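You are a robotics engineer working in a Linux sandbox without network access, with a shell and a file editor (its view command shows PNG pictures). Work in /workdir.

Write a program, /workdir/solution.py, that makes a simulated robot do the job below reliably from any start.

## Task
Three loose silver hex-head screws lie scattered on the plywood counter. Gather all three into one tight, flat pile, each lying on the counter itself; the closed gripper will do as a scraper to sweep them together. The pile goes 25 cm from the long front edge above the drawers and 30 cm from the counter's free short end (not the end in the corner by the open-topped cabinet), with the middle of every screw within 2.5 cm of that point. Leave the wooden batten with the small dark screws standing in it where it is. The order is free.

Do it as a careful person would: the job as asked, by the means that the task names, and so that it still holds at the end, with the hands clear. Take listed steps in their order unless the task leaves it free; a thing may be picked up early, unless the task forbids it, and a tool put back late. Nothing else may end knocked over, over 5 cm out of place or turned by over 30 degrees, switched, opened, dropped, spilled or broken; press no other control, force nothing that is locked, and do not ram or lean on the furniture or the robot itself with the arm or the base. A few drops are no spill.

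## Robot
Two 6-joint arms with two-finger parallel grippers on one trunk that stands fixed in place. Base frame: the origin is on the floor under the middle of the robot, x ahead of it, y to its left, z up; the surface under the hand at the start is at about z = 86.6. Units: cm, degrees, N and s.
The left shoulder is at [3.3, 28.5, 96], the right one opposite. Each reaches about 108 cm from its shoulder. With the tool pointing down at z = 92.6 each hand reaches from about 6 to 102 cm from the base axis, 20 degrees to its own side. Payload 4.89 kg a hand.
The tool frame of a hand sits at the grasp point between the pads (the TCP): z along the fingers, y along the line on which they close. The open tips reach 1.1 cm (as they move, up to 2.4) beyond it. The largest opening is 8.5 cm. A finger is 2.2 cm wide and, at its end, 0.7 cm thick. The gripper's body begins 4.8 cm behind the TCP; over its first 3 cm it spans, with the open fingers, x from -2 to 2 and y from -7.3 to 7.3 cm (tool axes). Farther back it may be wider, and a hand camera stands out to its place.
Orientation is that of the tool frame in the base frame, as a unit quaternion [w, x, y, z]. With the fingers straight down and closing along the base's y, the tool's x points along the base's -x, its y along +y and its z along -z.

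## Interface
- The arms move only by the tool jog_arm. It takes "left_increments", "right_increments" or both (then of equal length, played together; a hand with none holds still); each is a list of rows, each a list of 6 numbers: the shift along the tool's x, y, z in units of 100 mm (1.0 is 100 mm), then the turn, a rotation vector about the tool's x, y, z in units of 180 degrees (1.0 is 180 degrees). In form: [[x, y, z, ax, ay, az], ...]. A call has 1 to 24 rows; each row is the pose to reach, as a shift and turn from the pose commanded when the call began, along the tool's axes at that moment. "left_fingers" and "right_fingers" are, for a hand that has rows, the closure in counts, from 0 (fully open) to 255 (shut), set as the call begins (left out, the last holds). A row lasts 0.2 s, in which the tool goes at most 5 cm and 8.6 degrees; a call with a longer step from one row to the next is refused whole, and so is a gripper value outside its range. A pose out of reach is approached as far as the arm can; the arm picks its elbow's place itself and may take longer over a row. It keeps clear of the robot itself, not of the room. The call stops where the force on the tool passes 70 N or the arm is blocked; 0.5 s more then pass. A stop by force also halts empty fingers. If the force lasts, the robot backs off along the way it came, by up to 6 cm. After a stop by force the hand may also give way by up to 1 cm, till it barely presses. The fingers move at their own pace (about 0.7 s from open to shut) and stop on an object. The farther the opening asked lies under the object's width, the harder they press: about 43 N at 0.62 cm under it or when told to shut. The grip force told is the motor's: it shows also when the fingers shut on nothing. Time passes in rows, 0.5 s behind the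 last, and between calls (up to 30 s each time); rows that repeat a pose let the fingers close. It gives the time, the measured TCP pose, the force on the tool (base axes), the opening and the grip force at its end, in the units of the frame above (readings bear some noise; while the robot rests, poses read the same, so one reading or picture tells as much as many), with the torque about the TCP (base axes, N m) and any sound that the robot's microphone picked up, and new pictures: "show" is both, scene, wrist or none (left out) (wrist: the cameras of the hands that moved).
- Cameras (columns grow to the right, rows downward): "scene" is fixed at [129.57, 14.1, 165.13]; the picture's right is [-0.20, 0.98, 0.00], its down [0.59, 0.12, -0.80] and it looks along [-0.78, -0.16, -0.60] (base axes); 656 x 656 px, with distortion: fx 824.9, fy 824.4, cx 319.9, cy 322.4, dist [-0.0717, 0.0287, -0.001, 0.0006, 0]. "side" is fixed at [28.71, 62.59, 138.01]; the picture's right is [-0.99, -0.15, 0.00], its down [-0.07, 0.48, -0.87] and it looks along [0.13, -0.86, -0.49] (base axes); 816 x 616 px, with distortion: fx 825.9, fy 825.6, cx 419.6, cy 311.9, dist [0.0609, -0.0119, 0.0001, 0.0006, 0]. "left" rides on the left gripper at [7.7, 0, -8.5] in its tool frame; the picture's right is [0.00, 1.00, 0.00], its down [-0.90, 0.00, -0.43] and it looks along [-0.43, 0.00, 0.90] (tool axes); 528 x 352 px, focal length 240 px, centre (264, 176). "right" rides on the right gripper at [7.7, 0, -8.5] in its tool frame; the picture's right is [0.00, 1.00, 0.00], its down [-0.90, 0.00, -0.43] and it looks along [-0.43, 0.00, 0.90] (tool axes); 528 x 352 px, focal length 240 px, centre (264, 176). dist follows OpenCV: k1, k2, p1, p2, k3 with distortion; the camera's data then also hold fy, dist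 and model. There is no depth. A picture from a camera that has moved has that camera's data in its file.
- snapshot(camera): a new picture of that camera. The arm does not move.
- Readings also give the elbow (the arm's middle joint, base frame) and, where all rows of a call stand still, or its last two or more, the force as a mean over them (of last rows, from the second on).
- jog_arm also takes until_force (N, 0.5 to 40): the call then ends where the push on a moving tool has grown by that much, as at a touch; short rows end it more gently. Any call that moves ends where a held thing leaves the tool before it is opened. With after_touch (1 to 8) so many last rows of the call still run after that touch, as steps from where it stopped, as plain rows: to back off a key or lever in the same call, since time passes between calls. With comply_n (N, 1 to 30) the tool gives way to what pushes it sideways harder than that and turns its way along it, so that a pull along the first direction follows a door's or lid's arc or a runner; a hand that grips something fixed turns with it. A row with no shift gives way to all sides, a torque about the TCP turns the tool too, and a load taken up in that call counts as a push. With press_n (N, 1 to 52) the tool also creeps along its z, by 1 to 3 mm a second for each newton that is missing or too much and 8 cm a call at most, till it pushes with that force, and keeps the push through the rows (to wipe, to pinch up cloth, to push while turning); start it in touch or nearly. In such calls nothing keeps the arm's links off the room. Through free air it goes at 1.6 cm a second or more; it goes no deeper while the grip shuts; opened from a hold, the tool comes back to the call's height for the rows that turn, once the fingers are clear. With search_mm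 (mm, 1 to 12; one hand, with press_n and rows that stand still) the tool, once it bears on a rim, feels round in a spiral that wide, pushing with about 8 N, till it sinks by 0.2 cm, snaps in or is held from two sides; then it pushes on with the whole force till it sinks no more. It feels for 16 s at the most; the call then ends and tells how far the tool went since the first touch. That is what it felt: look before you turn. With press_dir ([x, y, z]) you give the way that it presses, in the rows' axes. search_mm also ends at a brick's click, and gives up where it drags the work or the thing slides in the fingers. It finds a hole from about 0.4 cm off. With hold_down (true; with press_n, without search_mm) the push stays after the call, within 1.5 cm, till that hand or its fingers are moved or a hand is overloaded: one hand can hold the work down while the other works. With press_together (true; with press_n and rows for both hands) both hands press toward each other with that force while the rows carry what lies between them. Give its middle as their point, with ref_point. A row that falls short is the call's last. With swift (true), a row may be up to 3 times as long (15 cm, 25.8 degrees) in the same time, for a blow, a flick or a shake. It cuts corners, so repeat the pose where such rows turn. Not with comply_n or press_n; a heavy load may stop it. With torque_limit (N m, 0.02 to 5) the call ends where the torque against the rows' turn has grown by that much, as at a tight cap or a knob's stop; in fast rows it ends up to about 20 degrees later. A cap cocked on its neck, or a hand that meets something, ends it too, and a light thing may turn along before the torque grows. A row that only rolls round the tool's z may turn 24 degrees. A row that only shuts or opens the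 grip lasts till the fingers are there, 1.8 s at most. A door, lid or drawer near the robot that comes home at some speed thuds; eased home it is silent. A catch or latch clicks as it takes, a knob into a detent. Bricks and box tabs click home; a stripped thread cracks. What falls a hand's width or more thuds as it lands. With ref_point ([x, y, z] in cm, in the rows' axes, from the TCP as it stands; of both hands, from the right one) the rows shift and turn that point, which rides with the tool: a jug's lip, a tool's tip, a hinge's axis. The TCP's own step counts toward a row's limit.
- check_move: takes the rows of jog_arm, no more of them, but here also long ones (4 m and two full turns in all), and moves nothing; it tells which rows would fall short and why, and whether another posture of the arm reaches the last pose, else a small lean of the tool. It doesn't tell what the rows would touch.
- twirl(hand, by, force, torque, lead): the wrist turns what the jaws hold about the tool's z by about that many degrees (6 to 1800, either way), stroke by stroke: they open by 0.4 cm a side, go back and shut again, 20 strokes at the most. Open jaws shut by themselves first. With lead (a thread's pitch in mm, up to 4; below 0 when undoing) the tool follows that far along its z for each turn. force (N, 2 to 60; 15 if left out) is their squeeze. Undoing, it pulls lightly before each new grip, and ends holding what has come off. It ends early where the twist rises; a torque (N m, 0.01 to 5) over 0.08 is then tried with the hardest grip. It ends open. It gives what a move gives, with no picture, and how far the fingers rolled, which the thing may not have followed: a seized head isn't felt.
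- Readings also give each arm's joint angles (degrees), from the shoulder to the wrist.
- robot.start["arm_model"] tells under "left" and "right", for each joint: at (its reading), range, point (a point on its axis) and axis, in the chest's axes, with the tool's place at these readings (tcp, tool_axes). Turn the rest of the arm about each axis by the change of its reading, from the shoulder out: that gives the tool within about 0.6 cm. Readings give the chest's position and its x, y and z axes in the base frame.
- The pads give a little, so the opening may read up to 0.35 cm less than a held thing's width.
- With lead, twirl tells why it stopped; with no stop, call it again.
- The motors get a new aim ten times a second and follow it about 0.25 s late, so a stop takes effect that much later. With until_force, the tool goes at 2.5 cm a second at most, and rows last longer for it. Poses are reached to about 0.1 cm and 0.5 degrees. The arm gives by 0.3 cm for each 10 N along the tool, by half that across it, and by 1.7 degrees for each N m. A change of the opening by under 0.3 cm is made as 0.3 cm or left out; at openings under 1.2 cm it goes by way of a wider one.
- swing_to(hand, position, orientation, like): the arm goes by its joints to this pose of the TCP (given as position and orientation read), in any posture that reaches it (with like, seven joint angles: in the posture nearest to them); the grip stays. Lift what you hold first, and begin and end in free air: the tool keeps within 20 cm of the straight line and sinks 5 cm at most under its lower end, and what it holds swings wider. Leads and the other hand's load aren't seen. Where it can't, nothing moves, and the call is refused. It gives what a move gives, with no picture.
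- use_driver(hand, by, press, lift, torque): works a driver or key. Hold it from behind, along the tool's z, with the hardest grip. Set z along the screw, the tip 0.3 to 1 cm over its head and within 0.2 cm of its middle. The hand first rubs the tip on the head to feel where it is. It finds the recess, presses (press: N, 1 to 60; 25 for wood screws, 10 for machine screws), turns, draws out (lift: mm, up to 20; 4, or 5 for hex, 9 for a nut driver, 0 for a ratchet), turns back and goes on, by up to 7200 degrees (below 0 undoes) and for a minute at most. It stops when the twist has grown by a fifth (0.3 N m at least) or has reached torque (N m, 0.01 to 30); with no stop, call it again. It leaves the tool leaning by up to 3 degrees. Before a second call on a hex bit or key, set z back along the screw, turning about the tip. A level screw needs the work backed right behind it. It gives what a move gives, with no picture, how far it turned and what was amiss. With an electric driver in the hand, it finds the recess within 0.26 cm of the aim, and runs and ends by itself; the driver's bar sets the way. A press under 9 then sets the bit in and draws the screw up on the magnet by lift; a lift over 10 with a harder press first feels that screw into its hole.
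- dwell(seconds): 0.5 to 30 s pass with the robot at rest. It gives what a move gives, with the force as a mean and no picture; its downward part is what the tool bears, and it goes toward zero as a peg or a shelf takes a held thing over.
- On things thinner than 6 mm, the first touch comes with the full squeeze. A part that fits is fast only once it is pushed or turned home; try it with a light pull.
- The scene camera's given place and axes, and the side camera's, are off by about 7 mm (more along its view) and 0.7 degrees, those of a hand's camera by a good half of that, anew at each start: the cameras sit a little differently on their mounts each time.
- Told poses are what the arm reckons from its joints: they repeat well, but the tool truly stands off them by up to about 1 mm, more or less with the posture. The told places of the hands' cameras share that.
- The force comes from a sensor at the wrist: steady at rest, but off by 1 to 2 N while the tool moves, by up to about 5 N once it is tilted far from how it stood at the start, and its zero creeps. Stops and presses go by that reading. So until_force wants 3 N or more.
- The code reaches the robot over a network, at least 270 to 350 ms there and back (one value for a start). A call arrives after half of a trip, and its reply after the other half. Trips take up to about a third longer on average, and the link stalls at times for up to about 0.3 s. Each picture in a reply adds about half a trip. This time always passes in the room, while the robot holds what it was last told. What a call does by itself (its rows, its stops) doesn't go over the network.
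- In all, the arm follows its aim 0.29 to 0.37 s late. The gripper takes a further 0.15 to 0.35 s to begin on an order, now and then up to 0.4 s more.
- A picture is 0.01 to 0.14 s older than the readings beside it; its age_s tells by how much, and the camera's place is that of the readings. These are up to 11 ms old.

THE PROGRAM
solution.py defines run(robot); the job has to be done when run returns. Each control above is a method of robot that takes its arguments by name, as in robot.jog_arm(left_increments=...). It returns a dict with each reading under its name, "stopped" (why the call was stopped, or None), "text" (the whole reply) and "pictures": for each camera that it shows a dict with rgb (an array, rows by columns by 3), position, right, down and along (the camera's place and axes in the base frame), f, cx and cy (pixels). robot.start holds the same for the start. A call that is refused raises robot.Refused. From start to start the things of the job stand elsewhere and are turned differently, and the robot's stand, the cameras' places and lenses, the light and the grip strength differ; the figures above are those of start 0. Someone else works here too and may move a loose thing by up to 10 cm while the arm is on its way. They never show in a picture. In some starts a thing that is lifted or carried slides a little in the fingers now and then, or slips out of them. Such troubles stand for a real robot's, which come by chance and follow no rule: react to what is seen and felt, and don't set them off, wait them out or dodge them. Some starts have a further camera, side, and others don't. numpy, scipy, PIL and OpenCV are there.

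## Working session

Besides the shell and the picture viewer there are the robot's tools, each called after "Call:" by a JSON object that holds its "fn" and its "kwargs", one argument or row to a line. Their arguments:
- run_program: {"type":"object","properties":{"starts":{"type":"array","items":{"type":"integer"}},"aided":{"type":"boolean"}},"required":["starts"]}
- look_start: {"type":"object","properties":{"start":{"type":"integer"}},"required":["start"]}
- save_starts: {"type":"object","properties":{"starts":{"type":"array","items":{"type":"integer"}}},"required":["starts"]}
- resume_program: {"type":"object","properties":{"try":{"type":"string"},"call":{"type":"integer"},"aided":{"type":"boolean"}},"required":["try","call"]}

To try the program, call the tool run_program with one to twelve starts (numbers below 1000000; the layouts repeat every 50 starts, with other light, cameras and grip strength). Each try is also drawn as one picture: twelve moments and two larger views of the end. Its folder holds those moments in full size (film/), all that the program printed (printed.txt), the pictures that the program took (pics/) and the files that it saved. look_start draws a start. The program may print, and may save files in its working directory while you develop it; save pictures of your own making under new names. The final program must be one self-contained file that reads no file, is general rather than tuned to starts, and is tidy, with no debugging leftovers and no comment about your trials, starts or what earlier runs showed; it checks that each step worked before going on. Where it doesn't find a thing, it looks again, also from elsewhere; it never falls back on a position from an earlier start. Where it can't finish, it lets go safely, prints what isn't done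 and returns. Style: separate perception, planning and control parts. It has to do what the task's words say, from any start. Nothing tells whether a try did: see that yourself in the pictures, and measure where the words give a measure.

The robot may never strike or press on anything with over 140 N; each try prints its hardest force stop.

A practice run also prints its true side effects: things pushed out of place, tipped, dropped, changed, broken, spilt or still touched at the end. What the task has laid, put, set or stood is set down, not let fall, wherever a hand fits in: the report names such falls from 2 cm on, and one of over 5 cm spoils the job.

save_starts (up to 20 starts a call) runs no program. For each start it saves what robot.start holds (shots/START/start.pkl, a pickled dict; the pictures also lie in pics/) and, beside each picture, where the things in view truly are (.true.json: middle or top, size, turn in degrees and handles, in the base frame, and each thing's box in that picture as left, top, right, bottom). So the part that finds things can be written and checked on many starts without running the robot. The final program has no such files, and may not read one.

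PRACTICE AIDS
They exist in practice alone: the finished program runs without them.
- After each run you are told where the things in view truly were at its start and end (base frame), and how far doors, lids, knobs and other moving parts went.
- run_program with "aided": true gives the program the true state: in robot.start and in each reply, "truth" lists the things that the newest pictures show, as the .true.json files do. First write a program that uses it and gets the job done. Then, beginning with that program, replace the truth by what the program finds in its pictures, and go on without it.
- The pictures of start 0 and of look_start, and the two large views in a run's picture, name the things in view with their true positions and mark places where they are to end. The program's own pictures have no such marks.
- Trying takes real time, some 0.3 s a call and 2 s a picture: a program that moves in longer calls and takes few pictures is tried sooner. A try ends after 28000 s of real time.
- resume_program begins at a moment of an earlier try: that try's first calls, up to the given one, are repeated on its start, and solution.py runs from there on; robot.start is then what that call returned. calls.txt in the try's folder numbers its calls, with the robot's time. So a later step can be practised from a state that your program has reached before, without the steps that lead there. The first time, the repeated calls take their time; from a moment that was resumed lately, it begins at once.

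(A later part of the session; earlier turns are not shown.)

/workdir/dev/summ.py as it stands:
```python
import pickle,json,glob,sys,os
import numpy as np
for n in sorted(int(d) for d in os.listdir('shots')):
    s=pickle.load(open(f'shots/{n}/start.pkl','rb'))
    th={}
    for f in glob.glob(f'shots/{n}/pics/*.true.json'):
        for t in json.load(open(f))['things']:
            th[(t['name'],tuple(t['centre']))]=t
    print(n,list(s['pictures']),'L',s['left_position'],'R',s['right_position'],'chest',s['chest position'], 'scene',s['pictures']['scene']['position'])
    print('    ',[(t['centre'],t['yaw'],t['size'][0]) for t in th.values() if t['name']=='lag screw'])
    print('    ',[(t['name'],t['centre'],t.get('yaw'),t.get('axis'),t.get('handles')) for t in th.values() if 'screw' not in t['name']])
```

```bash
cd /workdir; cat shots/1/pics/000_scene.true.json; echo; sed -i "s/th\[(t\['name'\],tuple(t\['centre'\]))\]=t/t.setdefault('centre',t.get('top')); th[(t['name'],tuple(t['centre'] or []))]=t/" dev/summ.py; python3 dev/summ.py
```

```text
{"time_s": 0.0, "things": [{"name": "lag screw", "centre": [41.9, -14.7, 87.3], "size": [6.0, 1.6, 1.6], "yaw": 110.0, "tilt": 2, "foot_top_z": [86.4, 88.2], "box": [169, 344, 208, 354]}, {"name": "kitchen sub-top", "top": [58.0, 90.0, 86.6], "size": [210.0, 52.0], "yaw": 90.0}, {"name": "lag screw", "centre": [38.6, 17.9, 87.3], "size": [6.0, 1.6, 1.6], "yaw": 110.0, "tilt": 2, "foot_top_z": [86.4, 88.2], "box": [380, 361, 420, 371]}, {"name": "lag screw", "centre": [66.1, 6.2, 87.3], "size": [6.0, 1.6, 1.6], "yaw": 110.0, "tilt": 2, "foot_top_z": [86.4, 88.2], "box": [258, 499, 304, 512]}, {"name": "second cleat screw", "centre": [55.3, 35.2, 92.2], "moves": "slides", "axis": [0.0, 0.0, -1.0], "now": 0.0, "shut_open": [0.0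, 1.8], "box": [510, 451, 518, 464]}, {"name": "first cleat screw", "centre": [55.8, 25.2, 92.2], "moves": "slides", "axis": [0.0, 0.0, -1.0], "now": 0.0, "shut_open": [0.0, 1.8], "box": [435, 441, 441, 454]}, {"name": "third cleat screw", "centre": [54.7, 45.2, 92.2], "moves": "slides", "axis": [0.0, 0.0, -1.0], "now": 0.0, "shut_open": [0.0, 1.8], "box": [587, 460, 595, 472]}, {"name": "cabinet cleat", "centre": [55.0, 40.2, 88.5], "size": [45.0, 8.9, 3.8], "yaw": 93.0, "tilt": 0, "foot_top_z": [86.6, 90.4], "box": [376, 419, 661, 526]}, {"name": "fourth cleat screw", "centre": [54.2, 55.2, 92.2], "moves": "slides", "axis": [0.0, 0.0, -1.0], "now": 0.0, "shut_open": [0.0, 1.8]}, {"name": "hammer", "centre": [94.0, 25.0, 104.6], "size": [31.0, 10.6, 3.1], "yaw": 92.0, "tilt": 0, "foot_top_z": [103.0, 106.1], "handles": [[94.2, 18.0, 104.3]], "box": [233, 652, 292, 663]}, {"name": "end cabinet drawer", "centre": [47.7, 8.0, 74.4], "handles": [[24.7, 8.0, 76.5]], "moves": "slides", "axis": [-1.0, 0.0, 0.0], "now": 0.0, "shut_open": [0.0, 42.0], "box": [177, 295, 520, 346]}]}
0 ['scene', 'right', 'left', 'side'] L [57.68, 18.18, 110.1] R [51.22, -22.79, 115.57] chest [-0.0, -0.01, 96.0] scene [129.57  14.1  165.13]
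     [([38.8, -8.6, 87.3], 110.0, 6.0), ([39.2, 8.4, 87.3], 110.0, 6.0), ([65.6, -2.9, 87.3], 110.0, 6.0)]
     [('cabinet cleat', [55.0, 31.2, 88.5], 93.0, None, None), ('hammer', [94.0, 15.0, 104.6], 92.0, None, [[94.2, 8.0, 104.3]]), ('end cabinet drawer', [47.7, -2.0, 74.4], None, [-1.0, 0.0, 0.0], [[24.7, -2.0, 76.5]])]
1 ['scene', 'right', 'left', 'side'] L [59.73, 33.07, 113.57] R [53.13, -17.86, 105.84] chest [-0.01, -0.0, 96.01] scene [121.9   23.97 181.52]
     [([41.9, -14.7, 87.3], 110.0, 6.0), ([38.6, 17.9, 87.3], 110.0, 6.0), ([66.1, 6.2, 87.3], 110.0, 6.0)]
     [('kitchen sub-top', [58.0, 90.0, 86.6], 90.0, None, None), ('cabinet cleat', [55.0, 40.2, 88.5], 93.0, None, None), ('hammer', [94.0, 25.0, 104.6], 92.0, None, [[94.2, 18.0, 104.3]]), ('end cabinet drawer', [47.7, 8.0, 74.4], None, [-1.0, 0.0, 0.0], [[24.7, 8.0, 76.5]])]
2 ['scene', 'right', 'left', 'side'] L [53.5, 16.76, 114.98] R [54.15, -39.96, 114.44] chest [0.01, 0.01, 95.99] scene [ 17.82  33.82 169.9 ]
     [([31.7, -6.4, 87.3], 110.0, 6.0), ([32.9, 3.5, 87.3], 110.0, 6.0), ([54.1, -3.8, 87.3], 110.0, 6.0)]
     [('cabinet cleat', [50.0, 29.4, 88.5], 93.0, None, None)]
3 ['scene', 'right', 'left', 'side'] L [54.14, 14.53, 111.29] R [64.99, -45.61, 110.58] chest [0.01, -0.0, 95.98] scene [ 98.01   3.1  160.37]
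     [([34.4, -15.0, 87.3], 110.0, 6.0), ([35.7, 4.8, 87.3], 110.0, 6.0), ([64.0, -3.6, 87.3], 110.0, 6.0)]
     [('cabinet cleat', [50.0, 30.6, 88.5], 93.0, None, None), ('hammer', [89.0, 15.0, 104.6], 92.0, None, [[89.2, 8.0, 104.3]]), ('end cabinet drawer', [42.7, -2.0, 74.4], None, [-1.0, 0.0, 0.0], [[19.7, -2.0, 76.5]])]
4 ['scene', 'right', 'left', 'side'] L [67.12, 32.33, 105.99] R [59.79, -18.48, 109.68] chest [-0.02, -0.01, 96.0] scene [111.37   7.07 141.89]
     [([37.5, 0.7, 87.3], 110.0, 6.0), ([33.5, 13.9, 87.3], 110.0, 6.0), ([69.3, 7.1, 87.3], 110.0, 6.0)]
     [('kitchen sub-top', [58.0, 90.0, 86.6], 90.0, None, None), ('cabinet cleat', [55.0, 40.0, 88.5], 93.0, None, None), ('hammer', [94.0, 25.0, 104.6], 92.0, None, [[94.2, 18.0, 104.3]]), ('carpenter pencil', [93.9, 56.0, 103.3], 98.0, None, None), ('end cabinet drawer', [47.7, 8.0, 74.4], None, [-1.0, 0.0, 0.0], [[24.7, 8.0, 76.5]])]
5 ['scene', 'right', 'left', 'side'] L [53.4, 17.06, 108.46] R [65.31, -33.24, 106.33] chest [0.01, -0.01, 95.99] scene [ 39.93 -56.98 170.69]
     [([30.2, -13.0, 87.3], 110.0, 6.0), ([28.6, 9.5, 87.3], 110.0, 6.0), ([53.9, 0.3, 87.3], 110.0, 6.0)]
     [('kitchen sub-top', [53.0, 85.0, 86.6], 90.0, None, None), ('cabinet cleat', [50.0, 35.2, 88.5], 93.0, None, None), ('end cabinet drawer', [42.7, 3.0, 74.4], None, [-1.0, 0.0, 0.0], [[19.7, 3.0, 76.5]])]
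6 ['scene', 'right', 'left', 'side'] L [50.31, 24.77, 112.38] R [52.02, -20.83, 108.03] chest [-0.01, 0.02, 96.02] scene [149.76  14.26 194.39]
     [([30.8, -7.3, 87.3], 110.0, 6.0), ([28.4, 15.6, 87.3], 110.0, 6.0), ([55.7, 4.2, 87.3], 110.0, 6.0)]
     [('cabinet cleat', [50.0, 38.3, 88.5], 93.0, None, None), ('hammer', [89.0, 20.0, 104.6], 92.0, None, [[89.2, 13.0, 104.3]]), ('end cabinet drawer', [42.7, 3.0, 74.4], None, [-1.0, 0.0, 0.0], [[19.7, 3.0, 76.5]])]
7 ['scene', 'right', 'left', 'side'] L [55.64, 22.86, 114.63] R [51.13, -22.93, 114.76] chest [-0.03, -0.02, 96.01] scene [ 95.03   1.96 151.4 ]
     [([33.7, -4.8, 87.3], 110.0, 6.0), ([34.4, 14.1, 87.3], 110.0, 6.0), ([59.8, 2.3, 87.3], 110.0, 6.0)]
     [('kitchen sub-top', [53.0, 85.0, 86.6], 90.0, None, None), ('cabinet cleat', [50.0, 37.3, 88.5], 93.0, None, None), ('hammer', [89.0, 20.0, 104.6], 92.0, None, [[89.2, 13.0, 104.3]]), ('carpenter pencil', [88.9, 51.0, 103.3], 98.0, None, None)]
8 ['scene', 'right', 'left', 'side'] L [52.76, 18.96, 115.97] R [62.35, -37.55, 107.14] chest [-0.01, -0.01, 96.0] scene [ 99.69  -3.14 155.2 ]
     [([32.2, -12.0, 87.3], 110.0, 6.0), ([28.7, 12.0, 87.3], 110.0, 6.0), ([60.4, 1.9, 87.3], 110.0, 6.0)]
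     [('cabinet cleat', [50.0, 37.5, 88.5], 93.0, None, None), ('hammer', [89.0, 20.0, 104.6], 92.0, None, [[89.2, 13.1, 104.3]])]
9 ['scene', 'right', 'left', 'side'] L [54.38, 13.58, 108.3] R [66.82, -34.95, 108.16] chest [0.0, 0.0, 96.0] scene [  8.21  36.09 160.85]
     [([37.0, -14.9, 87.3], 110.0, 6.0), ([38.2, 7.1, 87.3], 110.0, 6.0), ([63.8, -4.5, 87.3], 110.0, 6.0)]
     [('cabinet cleat', [55.0, 30.5, 88.5], 93.0, None, None), ('end cabinet drawer', [47.7, -2.0, 74.4], None, [-1.0, 0.0, 0.0], [[24.7, -2.0, 76.5]])]
10 ['scene', 'right', 'left', 'side'] L [53.18, 17.75, 112.39] R [51.08, -23.07, 106.53] chest [0.02, -0.02, 96.0] scene [ 95.08   5.28 192.74]
     [([30.9, -16.6, 87.3], 110.0, 6.0), ([29.0, 9.3, 87.3], 110.0, 6.0), ([56.0, 0.2, 87.3], 110.0, 6.0)]
     [('cabinet cleat', [50.0, 34.0, 88.5], 93.0, None, None), ('end cabinet drawer', [42.7, 3.0, 74.4], None, [-1.0, 0.0, 0.0], [[19.7, 3.0, 76.5]])]
11 ['scene', 'right', 'left', 'side'] L [54.48, 13.31, 105.83] R [56.97, -32.47, 108.69] chest [-0.0, 0.01, 96.02] scene [ 82.5  -11.13 164.16]
     [([38.0, -9.8, 87.3], 110.0, 6.0), ([35.9, 5.9, 87.3], 110.0, 6.0), ([60.7, -2.6, 87.3], 110.0, 6.0)]
     [('kitchen sub-top', [53.0, 80.0, 86.6], 90.0, None, None), ('cabinet cleat', [50.0, 28.6, 88.5], 93.0, None, None), ('hammer', [89.0, 15.0, 104.6], 92.0, None, [[89.2, 8.1, 104.3]]), ('end cabinet drawer', [42.7, -2.0, 74.4], None, [-1.0, 0.0, 0.0], [[19.7, -2.0, 76.5]])]
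12 ['scene', 'right', 'left', 'side'] L [64.37, 20.81, 107.79] R [55.84, -24.92, 110.45] chest [0.02, 0.0, 95.99] scene [135.46   5.68 164.81]
     [([36.4, -8.2, 87.3], 110.0, 6.0), ([34.7, 10.0, 87.3], 110.0, 6.0), ([69.1, 0.0, 87.3], 110.0, 6.0)]
     [('cabinet cleat', [53.6, 35.0, 88.5], 93.0, None, None), ('hammer', [94.0, 15.0, 104.6], 92.0, None, [[94.2, 8.0, 104.3]]), ('cabinet hinge', [55.2, -21.0, 72.1], -171.0, None, None), ('cabinet hinge', [71.1, -21.0, 72.1], 3.0, None, None), ('end cabinet drawer', [47.7, -2.0, 74.4], None, [-1.0, 0.0, 0.0], [[24.7, -2.0, 76.5]])]
13 ['scene', 'right', 'left', 'side'] L [52.67, 19.19, 112.7] R [66.89, -40.73, 108.51] chest [0.01, 0.02, 96.0] scene [108.18  15.74 145.6 ]
     [([37.4, -12.2, 87.3], 110.0, 6.0), ([39.0, 10.5, 87.3], 110.0, 6.0), ([65.8, 1.8, 87.3], 110.0, 6.0)]
     [('kitchen sub-top', [58.0, 80.0, 86.6], 90.0, None, None), ('cabinet cleat', [55.0, 30.5, 88.5], 93.0, None, None), ('hammer', [94.0, 15.0, 104.6], 92.0, None, [[94.2, 8.0, 104.3]]), ('end cabinet drawer', [47.7, -2.0, 74.4], None, [-1.0, 0.0, 0.0], [[24.7, -2.0, 76.5]])]
14 ['scene', 'right', 'left', 'side'] L [53.41, 16.84, 106.2] R [50.17, -25.04, 109.56] chest [-0.01, 0.0, 95.99] scene [ 80.64  -6.39 161.85]
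     [([30.9, -9.9, 87.3], 110.0, 6.0), ([28.1, 11.8, 87.3], 110.0, 6.0), ([56.8, 6.3, 87.3], 110.0, 6.0)]
     [('cabinet cleat', [50.0, 35.3, 88.5], 93.0, None, None), ('end cabinet drawer', [42.7, 3.0, 74.4], None, [-1.0, 0.0, 0.0], [[19.7, 3.0, 76.5]])]
15 ['scene', 'right', 'left', 'side'] L [54.16, 14.46, 115.24] R [61.53, -40.28, 115.42] chest [0.01, -0.01, 95.99] scene [ 12.08  34.4  165.55]
     [([38.1, -6.1, 87.3], 110.0, 6.0), ([40.2, 8.6, 87.3], 110.0, 6.0), ([59.9, -3.0, 87.3], 110.0, 6.0)]
     [('kitchen sub-top', [58.0, 80.0, 86.6], 90.0, None, None), ('cabinet cleat', [55.0, 33.7, 88.5], 93.0, None, None), ('end cabinet drawer', [47.7, -2.0, 74.4], None, [-1.0, 0.0, 0.0], [[24.7, -2.0, 76.5]])]
16 ['scene', 'right', 'left', 'side'] L [60.25, 19.7, 113.14] R [61.82, -35.79, 105.83] chest [-0.02, -0.0, 96.0] scene [ 93.64  11.12 158.26]
     [([32.7, -7.5, 87.3], 110.0, 6.0), ([31.4, 12.8, 87.3], 110.0, 6.0), ([56.8, 3.7, 87.3], 110.0, 6.0)]
     [('cabinet cleat', [50.0, 36.5, 88.5], 93.0, None, None), ('hammer', [89.0, 20.0, 104.6], 92.0, None, [[89.2, 13.1, 104.3]]), ('carpenter pencil', [88.8, 51.0, 103.3], 98.0, None, None)]
17 ['scene', 'right', 'left', 'side'] L [50.06, 25.25, 112.13] R [59.26, -22.08, 106.98] chest [0.0, 0.01, 95.99] scene [111.29  49.32 174.23]
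     [([37.8, -8.1, 87.3], 110.0, 6.0), ([35.9, 15.6, 87.3], 110.0, 6.0), ([66.2, 4.4, 87.3], 110.0, 6.0)]
     [('kitchen sub-top', [58.0, 85.0, 86.6], 90.0, None, None), ('cabinet cleat', [55.0, 35.8, 88.5], 93.0, None, None), ('end cabinet drawer', [47.7, 3.0, 74.4], None, [-1.0, 0.0, 0.0], [[24.7, 3.0, 76.5]])]
18 ['scene', 'right', 'left', 'side'] L [52.5, 19.67, 106.51] R [66.44, -31.57, 109.73] chest [-0.01, -0.01, 95.98] scene [ 97.87  -0.8  160.  ]
     [([37.1, -16.6, 87.3], 110.0, 6.0), ([36.0, 10.6, 87.3], 110.0, 6.0), ([62.6, 0.3, 87.3], 110.0, 6.0)]
     [('kitchen sub-top', [53.0, 80.0, 86.6], 90.0, None, None), ('cabinet cleat', [50.0, 32.7, 88.5], 93.0, None, None), ('hammer', [89.0, 15.0, 104.6], 92.0, None, [[89.2, 8.1, 104.3]]), ('end cabinet drawer', [42.7, -2.0, 74.4], None, [-1.0, 0.0, 0.0], [[19.7, -2.0, 76.5]]), ('carpenter pencil', [88.8, 46.0, 103.3], 98.0, None, None)]
19 ['scene', 'right', 'left', 'side'] L [52.18, 20.5, 113.96] R [63.53, -20.39, 108.48] chest [0.0, 0.01, 95.99] scene [125.34  36.5  171.5 ]
     [([37.0, -13.9, 87.3], 110.0, 6.0), ([33.8, 16.7, 87.3], 110.0, 6.0), ([69.9, 7.9, 87.3], 110.0, 6.0)]
     [('cabinet cleat', [55.0, 40.3, 88.5], 93.0, None, None), ('end cabinet drawer', [47.7, 8.0, 74.4], None, [-1.0, 0.0, 0.0], [[24.7, 8.0, 76.5]])]
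20 ['scene', 'right', 'left', 'side'] L [60.92, 20.09, 111.61] R [67.34, -41.53, 108.37] chest [0.02, 0.0, 96.0] scene [141.98   5.48 225.99]
     [([31.9, -14.4, 87.3], 110.0, 6.0), ([35.4, 9.3, 87.3], 110.0, 6.0), ([65.6, -0.3, 87.3], 110.0, 6.0)]
     [('cabinet cleat', [50.0, 35.0, 88.5], 93.0, None, None), ('hammer', [89.0, 20.0, 104.6], 92.0, None, [[89.2, 13.0, 104.3]]), ('carpenter pencil', [88.9, 51.0, 103.3], 98.0, None, None), ('end cabinet drawer', [42.7, 3.0, 74.4], None, [-1.0, 0.0, 0.0], [[19.7, 3.0, 76.5]])]
21 ['scene', 'right', 'left', 'side'] L [53.99, 15.03, 114.07] R [50.27, -24.74, 108.91] chest [-0.01, 0.01, 96.0] scene [108.36   3.15 141.36]
     [([41.8, -15.8, 87.3], 110.0, 6.0), ([38.8, 10.2, 87.3], 110.0, 6.0), ([67.4, 0.7, 87.3], 110.0, 6.0)]
     [('kitchen sub-top', [58.0, 85.0, 86.6], 90.0, None, None), ('cabinet cleat', [55.0, 34.2, 88.5], 93.0, None, None), ('cabinet hinge', [39.4, -16.0, 72.1], -2.0, None, None), ('end cabinet drawer', [47.7, 3.0, 74.4], None, [-1.0, 0.0, 0.0], [[24.7, 3.0, 76.5]])]
22 ['scene', 'right', 'left', 'side'] L [50.29, 24.77, 108.47] R [61.54, -23.52, 106.66] chest [-0.0, 0.01, 95.99] scene [100.68  17.86 145.24]
     [([30.4, -4.4, 87.3], 110.0, 6.0), ([33.6, 14.1, 87.3], 110.0, 6.0), ([56.6, 2.6, 87.3], 110.0, 6.0)]
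     [('cabinet cleat', [50.0, 36.4, 88.5], 93.0, None, None), ('end cabinet drawer', [42.7, 3.0, 74.4], None, [-1.0, 0.0, 0.0], [[19.7, 3.0, 76.5]])]
23 ['scene', 'right', 'left', 'side'] L [63.11, 31.61, 108.77] R [48.86, -27.45, 114.98] chest [-0.01, -0.02, 96.0] scene [ 93.95  26.06 159.1 ]
     [([36.8, -10.4, 87.3], 110.0, 6.0), ([36.2, 14.3, 87.3], 110.0, 6.0), ([59.8, 4.9, 87.3], 110.0, 6.0)]
     [('cabinet cleat', [55.0, 37.0, 88.5], 93.0, None, None), ('hammer', [94.0, 20.0, 104.6], 92.0, None, [[94.2, 13.0, 104.3]])]
24 ['scene', 'right', 'left', 'side'] L [55.23, 9.7, 107.92] R [54.31, -44.18, 110.54] chest [0.0, 0.02, 96.0] scene [157.53  19.91 195.89]
     [([32.4, -22.7, 87.3], 110.0, 6.0), ([33.0, 5.1, 87.3], 110.0, 6.0), ([60.9, -4.0, 87.3], 110.0, 6.0)]
     [('cabinet cleat', [50.0, 29.0, 88.5], 93.0, None, None), ('hammer', [89.0, 15.0, 104.6], 92.0, None, [[89.2, 8.0, 104.3]]), ('end cabinet drawer', [42.7, -2.0, 74.4], None, [-1.0, 0.0, 0.0], [[19.7, -2.0, 76.5]])]
25 ['scene', 'right', 'left', 'side'] L [56.72, 27.48, 116.35] R [60.48, -24.52, 107.45] chest [-0.01, 0.01, 96.0] scene [ 87.3    7.5  164.04]
     [([30.6, -4.3, 87.3], 110.0, 6.0), ([31.9, 13.3, 87.3], 110.0, 6.0), ([62.6, 5.2, 87.3], 110.0, 6.0)]
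     [('cabinet cleat', [50.0, 37.5, 88.5], 93.0, None, None), ('hammer', [89.0, 20.0, 104.6], 92.0, None, [[89.2, 13.0, 104.3]])]
26 ['scene', 'right', 'left', 'side'] L [62.28, 28.93, 114.1] R [52.0, -20.94, 115.65] chest [-0.0, 0.0, 96.01] scene [126.61  -0.35 176.64]
     [([31.2, -9.3, 87.3], 110.0, 6.0), ([34.4, 10.5, 87.3], 110.0, 6.0), ([61.3, 1.9, 87.3], 110.0, 6.0)]
     [('hammer', [89.0, 20.0, 104.6], 92.0, None, [[89.2, 13.0, 104.3]]), ('cabinet cleat', [50.0, 36.0, 88.5], 93.0, None, None), ('carpenter pencil', [88.9, 51.0, 103.3], 98.0, None, None)]
27 ['scene', 'right', 'left', 'side'] L [66.25, 28.14, 109.25] R [59.45, -26.69, 116.29] chest [-0.0, -0.01, 96.01] scene [107.35  10.18 149.23]
     [([34.2, -5.8, 87.3], 110.0, 6.0), ([33.1, 14.6, 87.3], 110.0, 6.0), ([65.4, 6.5, 87.3], 110.0, 6.0)]
     [('hammer', [89.0, 20.0, 104.6], 92.0, None, [[89.2, 13.1, 104.3]]), ('cabinet cleat', [50.0, 37.0, 88.5], 93.0, None, None)]
28 ['scene', 'right', 'left', 'side'] L [51.43, 22.29, 116.66] R [48.86, -27.47, 109.46] chest [-0.0, -0.0, 96.01] scene [ 95.51  19.89 143.29]
     [([33.0, -3.5, 87.3], 110.0, 6.0), ([35.2, 10.4, 87.3], 110.0, 6.0), ([53.7, 0.7, 87.3], 110.0, 6.0)]
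     [('cabinet cleat', [50.0, 35.5, 88.5], 93.0, None, None)]
29 ['scene', 'right', 'left', 'side'] L [54.46, 13.57, 109.35] R [56.09, -22.7, 112.62] chest [0.02, 0.0, 96.0] scene [ 30.84 -69.61 137.69]
     [([35.5, -18.7, 87.3], 110.0, 6.0), ([36.6, 11.5, 87.3], 110.0, 6.0), ([57.6, 0.9, 87.3], 110.0, 6.0)]
     [('kitchen sub-top', [58.0, 85.0, 86.6], 90.0, None, None), ('cabinet cleat', [55.0, 35.0, 88.5], 93.0, None, None), ('end cabinet drawer', [47.7, 3.0, 74.4], None, [-1.0, 0.0, 0.0], [[24.7, 3.0, 76.5]]), ('cabinet hinge', [55.2, -16.0, 72.1], -171.0, None, None), ('cabinet hinge', [71.1, -16.0, 72.1], 3.0, None, None)]
30 ['scene', 'right', 'left', 'side'] L [48.51, 28.09, 114.52] R [58.82, -22.0, 107.73] chest [0.01, 0.02, 95.99] scene [ 95.84   7.54 152.99]
     [([34.0, -7.2, 87.3], 110.0, 6.0), ([35.2, 19.5, 87.3], 110.0, 6.0), ([58.6, 9.2, 87.3], 110.0, 6.0)]
     [('cabinet cleat', [51.9, 45.0, 88.5], 93.0, None, None), ('hammer', [89.0, 25.0, 104.6], 92.0, None, [[89.2, 18.0, 104.3]])]
31 ['scene', 'right', 'left', 'side'] L [53.13, 17.9, 114.38] R [63.58, -32.62, 108.59] chest [0.01, -0.0, 96.02] scene [ 13.64  64.3  142.91]
     [([32.2, -10.0, 87.3], 110.0, 6.0), ([28.5, 15.9, 87.3], 110.0, 6.0), ([58.5, 5.8, 87.3], 110.0, 6.0)]
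     [('cabinet cleat', [48.5, 40.0, 88.5], 93.0, None, None), ('hammer', [89.0, 20.0, 104.6], 92.0, None, [[89.2, 13.1, 104.3]]), ('end cabinet drawer', [42.7, 3.0, 74.4], None, [-1.0, 0.0, 0.0], [[19.7, 3.0, 76.5]])]
32 ['scene', 'right', 'left', 'side'] L [51.04, 23.24, 116.62] R [61.31, -33.8, 109.37] chest [-0.02, 0.0, 96.0] scene [128.38   8.86 174.47]
     [([32.9, -11.3, 87.3], 110.0, 6.0), ([35.1, 9.3, 87.3], 110.0, 6.0), ([62.0, 3.3, 87.3], 110.0, 6.0)]
     [('cabinet cleat', [50.0, 33.7, 88.5], 93.0, None, None), ('hammer', [89.0, 20.0, 104.6], 92.0, None, [[89.2, 13.1, 104.3]])]
33 ['scene', 'right', 'left', 'side'] L [52.65, 19.21, 115.71] R [64.3, -31.24, 108.98] chest [-0.0, -0.0, 96.0] scene [ 96.51  17.59 153.43]
     [([37.5, -10.9, 87.3], 110.0, 6.0), ([33.7, 8.7, 87.3], 110.0, 6.0), ([66.9, -1.8, 87.3], 110.0, 6.0)]
     [('cabinet cleat', [55.0, 33.1, 88.5], 93.0, None, None), ('hammer', [94.0, 15.0, 104.6], 92.0, None, [[94.2, 8.1, 104.3]])]
34 ['scene', 'right', 'left', 'side'] L [55.0, 10.8, 114.23] R [51.54, -32.25, 112.14] chest [-0.0, -0.0, 95.98] scene [ 81.13 -49.39 151.9 ]
     [([32.2, -5.7, 87.3], 110.0, 6.0), ([28.5, 8.1, 87.3], 110.0, 6.0), ([57.6, -2.4, 87.3], 110.0, 6.0)]
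     [('cabinet cleat', [50.0, 31.0, 88.5], 93.0, None, None), ('hammer', [89.0, 15.0, 104.6], 92.0, None, [[89.2, 8.1, 104.3]]), ('end cabinet drawer', [42.7, -2.0, 74.4], None, [-1.0, 0.0, 0.0], [[19.7, -2.0, 76.5]])]
35 ['scene', 'right', 'left', 'side'] L [52.43, 19.81, 116.79] R [60.89, -22.87, 110.15] chest [-0.0, 0.01, 96.0] scene [ 12.01  60.32 141.52]
     [([33.6, -9.3, 87.3], 110.0, 6.0), ([35.4, 10.8, 87.3], 110.0, 6.0), ([63.2, -0.5, 87.3], 110.0, 6.0)]
     [('cabinet cleat', [50.0, 33.8, 88.5], 93.0, None, None), ('hammer', [89.0, 20.0, 104.6], 92.0, None, [[89.2, 13.0, 104.3]])]
36 ['scene', 'right', 'left', 'side'] L [50.17, 24.94, 114.46] R [54.89, -24.93, 115.43] chest [0.01, -0.01, 96.01] scene [ 91.94  25.32 150.48]
     [([38.4, -7.8, 87.3], 110.0, 6.0), ([35.2, 9.2, 87.3], 110.0, 6.0), ([58.4, 0.0, 87.3], 110.0, 6.0)]
     [('cabinet cleat', [50.0, 33.7, 88.5], 93.0, None, None), ('hammer', [89.0, 20.0, 104.6], 92.0, None, [[89.2, 13.0, 104.3]])]
37 ['scene', 'right', 'left', 'side'] L [58.77, 23.16, 106.79] R [51.8, -21.48, 114.84] chest [-0.01, 0.01, 96.0] scene [108.41  -5.1  139.68]
     [([38.2, -10.5, 87.3], 110.0, 6.0), ([41.8, 15.2, 87.3], 110.0, 6.0), ([68.2, 5.3, 87.3], 110.0, 6.0)]
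     [('kitchen sub-top', [58.0, 85.0, 86.6], 90.0, None, None), ('cabinet cleat', [56.6, 40.0, 88.5], 93.0, None, None), ('hammer', [94.0, 20.0, 104.6], 92.0, None, [[94.2, 13.0, 104.3]]), ('end cabinet drawer', [47.7, 3.0, 74.4], None, [-1.0, 0.0, 0.0], [[24.7, 3.0, 76.5]]), ('carpenter pencil', [93.9, 51.0, 103.3], 98.0, None, None)]
38 ['scene', 'right', 'left', 'side'] L [53.56, 16.54, 108.1] R [62.61, -26.1, 107.98] chest [-0.02, -0.02, 95.98] scene [103.34   8.91 141.61]
     [([35.2, -2.7, 87.3], 110.0, 6.0), ([38.4, 9.5, 87.3], 110.0, 6.0), ([66.1, 0.6, 87.3], 110.0, 6.0)]
     [('cabinet cleat', [55.0, 34.4, 88.5], 93.0, None, None), ('end cabinet drawer', [47.7, 3.0, 74.4], None, [-1.0, 0.0, 0.0], [[24.7, 3.0, 76.5]])]
39 ['scene', 'right', 'left', 'side'] L [51.66, 21.76, 106.95] R [62.78, -36.32, 107.94] chest [-0.01, -0.0, 96.02] scene [ 93.82  12.87 160.21]
     [([36.8, -15.9, 87.3], 110.0, 6.0), ([39.9, 12.5, 87.3], 110.0, 6.0), ([62.2, 0.9, 87.3], 110.0, 6.0)]
     [('cabinet cleat', [55.0, 34.7, 88.5], 93.0, None, None), ('end cabinet drawer', [47.7, 3.0, 74.4], None, [-1.0, 0.0, 0.0], [[24.7, 3.0, 76.5]]), ('hammer', [94.0, 20.0, 104.6], 92.0, None, [[94.2, 13.1, 104.3]])]
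```

```bash
cd /workdir; cat > dev/mont.py <<'E'
import sys,cv2,numpy as np
cam=sys.argv[1]; ns=[int(a) for a in sys.argv[4:]]; cols=int(sys.argv[2]); w=int(sys.argv[3])
ims=[]
for n in ns:
    im=cv2.imread(f'shots/{n}/pics/000_{cam}.png')
    h=int(w*0.8) if cam in('scene','side') else int(w*352/528)
    s=min(w/im.shape[1],h/im.shape[0])
    im=cv2.resize(im,None,fx=s,fy=s,interpolation=cv2.INTER_AREA)
    c=np.zeros((h,w,3),np.uint8); c[:im.shape[0],:im.shape[1]]=im[:h,:w]
    cv2.putText(c,str(n),(5,20),0,0.7,(0,255,255),2); ims.append(c)
while len(ims)%cols: ims.append(ims[0]*0)
cv2.imwrite(f'dev/m_{cam}.png',np.vstack([np.hstack(ims[i:i+cols]) for i in range(0,len(ims),cols)]))
E
python3 dev/mont.py scene 4 480 1 2 3 4 5 6 7 9 10 12 29 31; python3 dev/mont.py right 3 528 1 2 3 4 5 6 7 9 10 12 29 31
```

```text
(no output)
```

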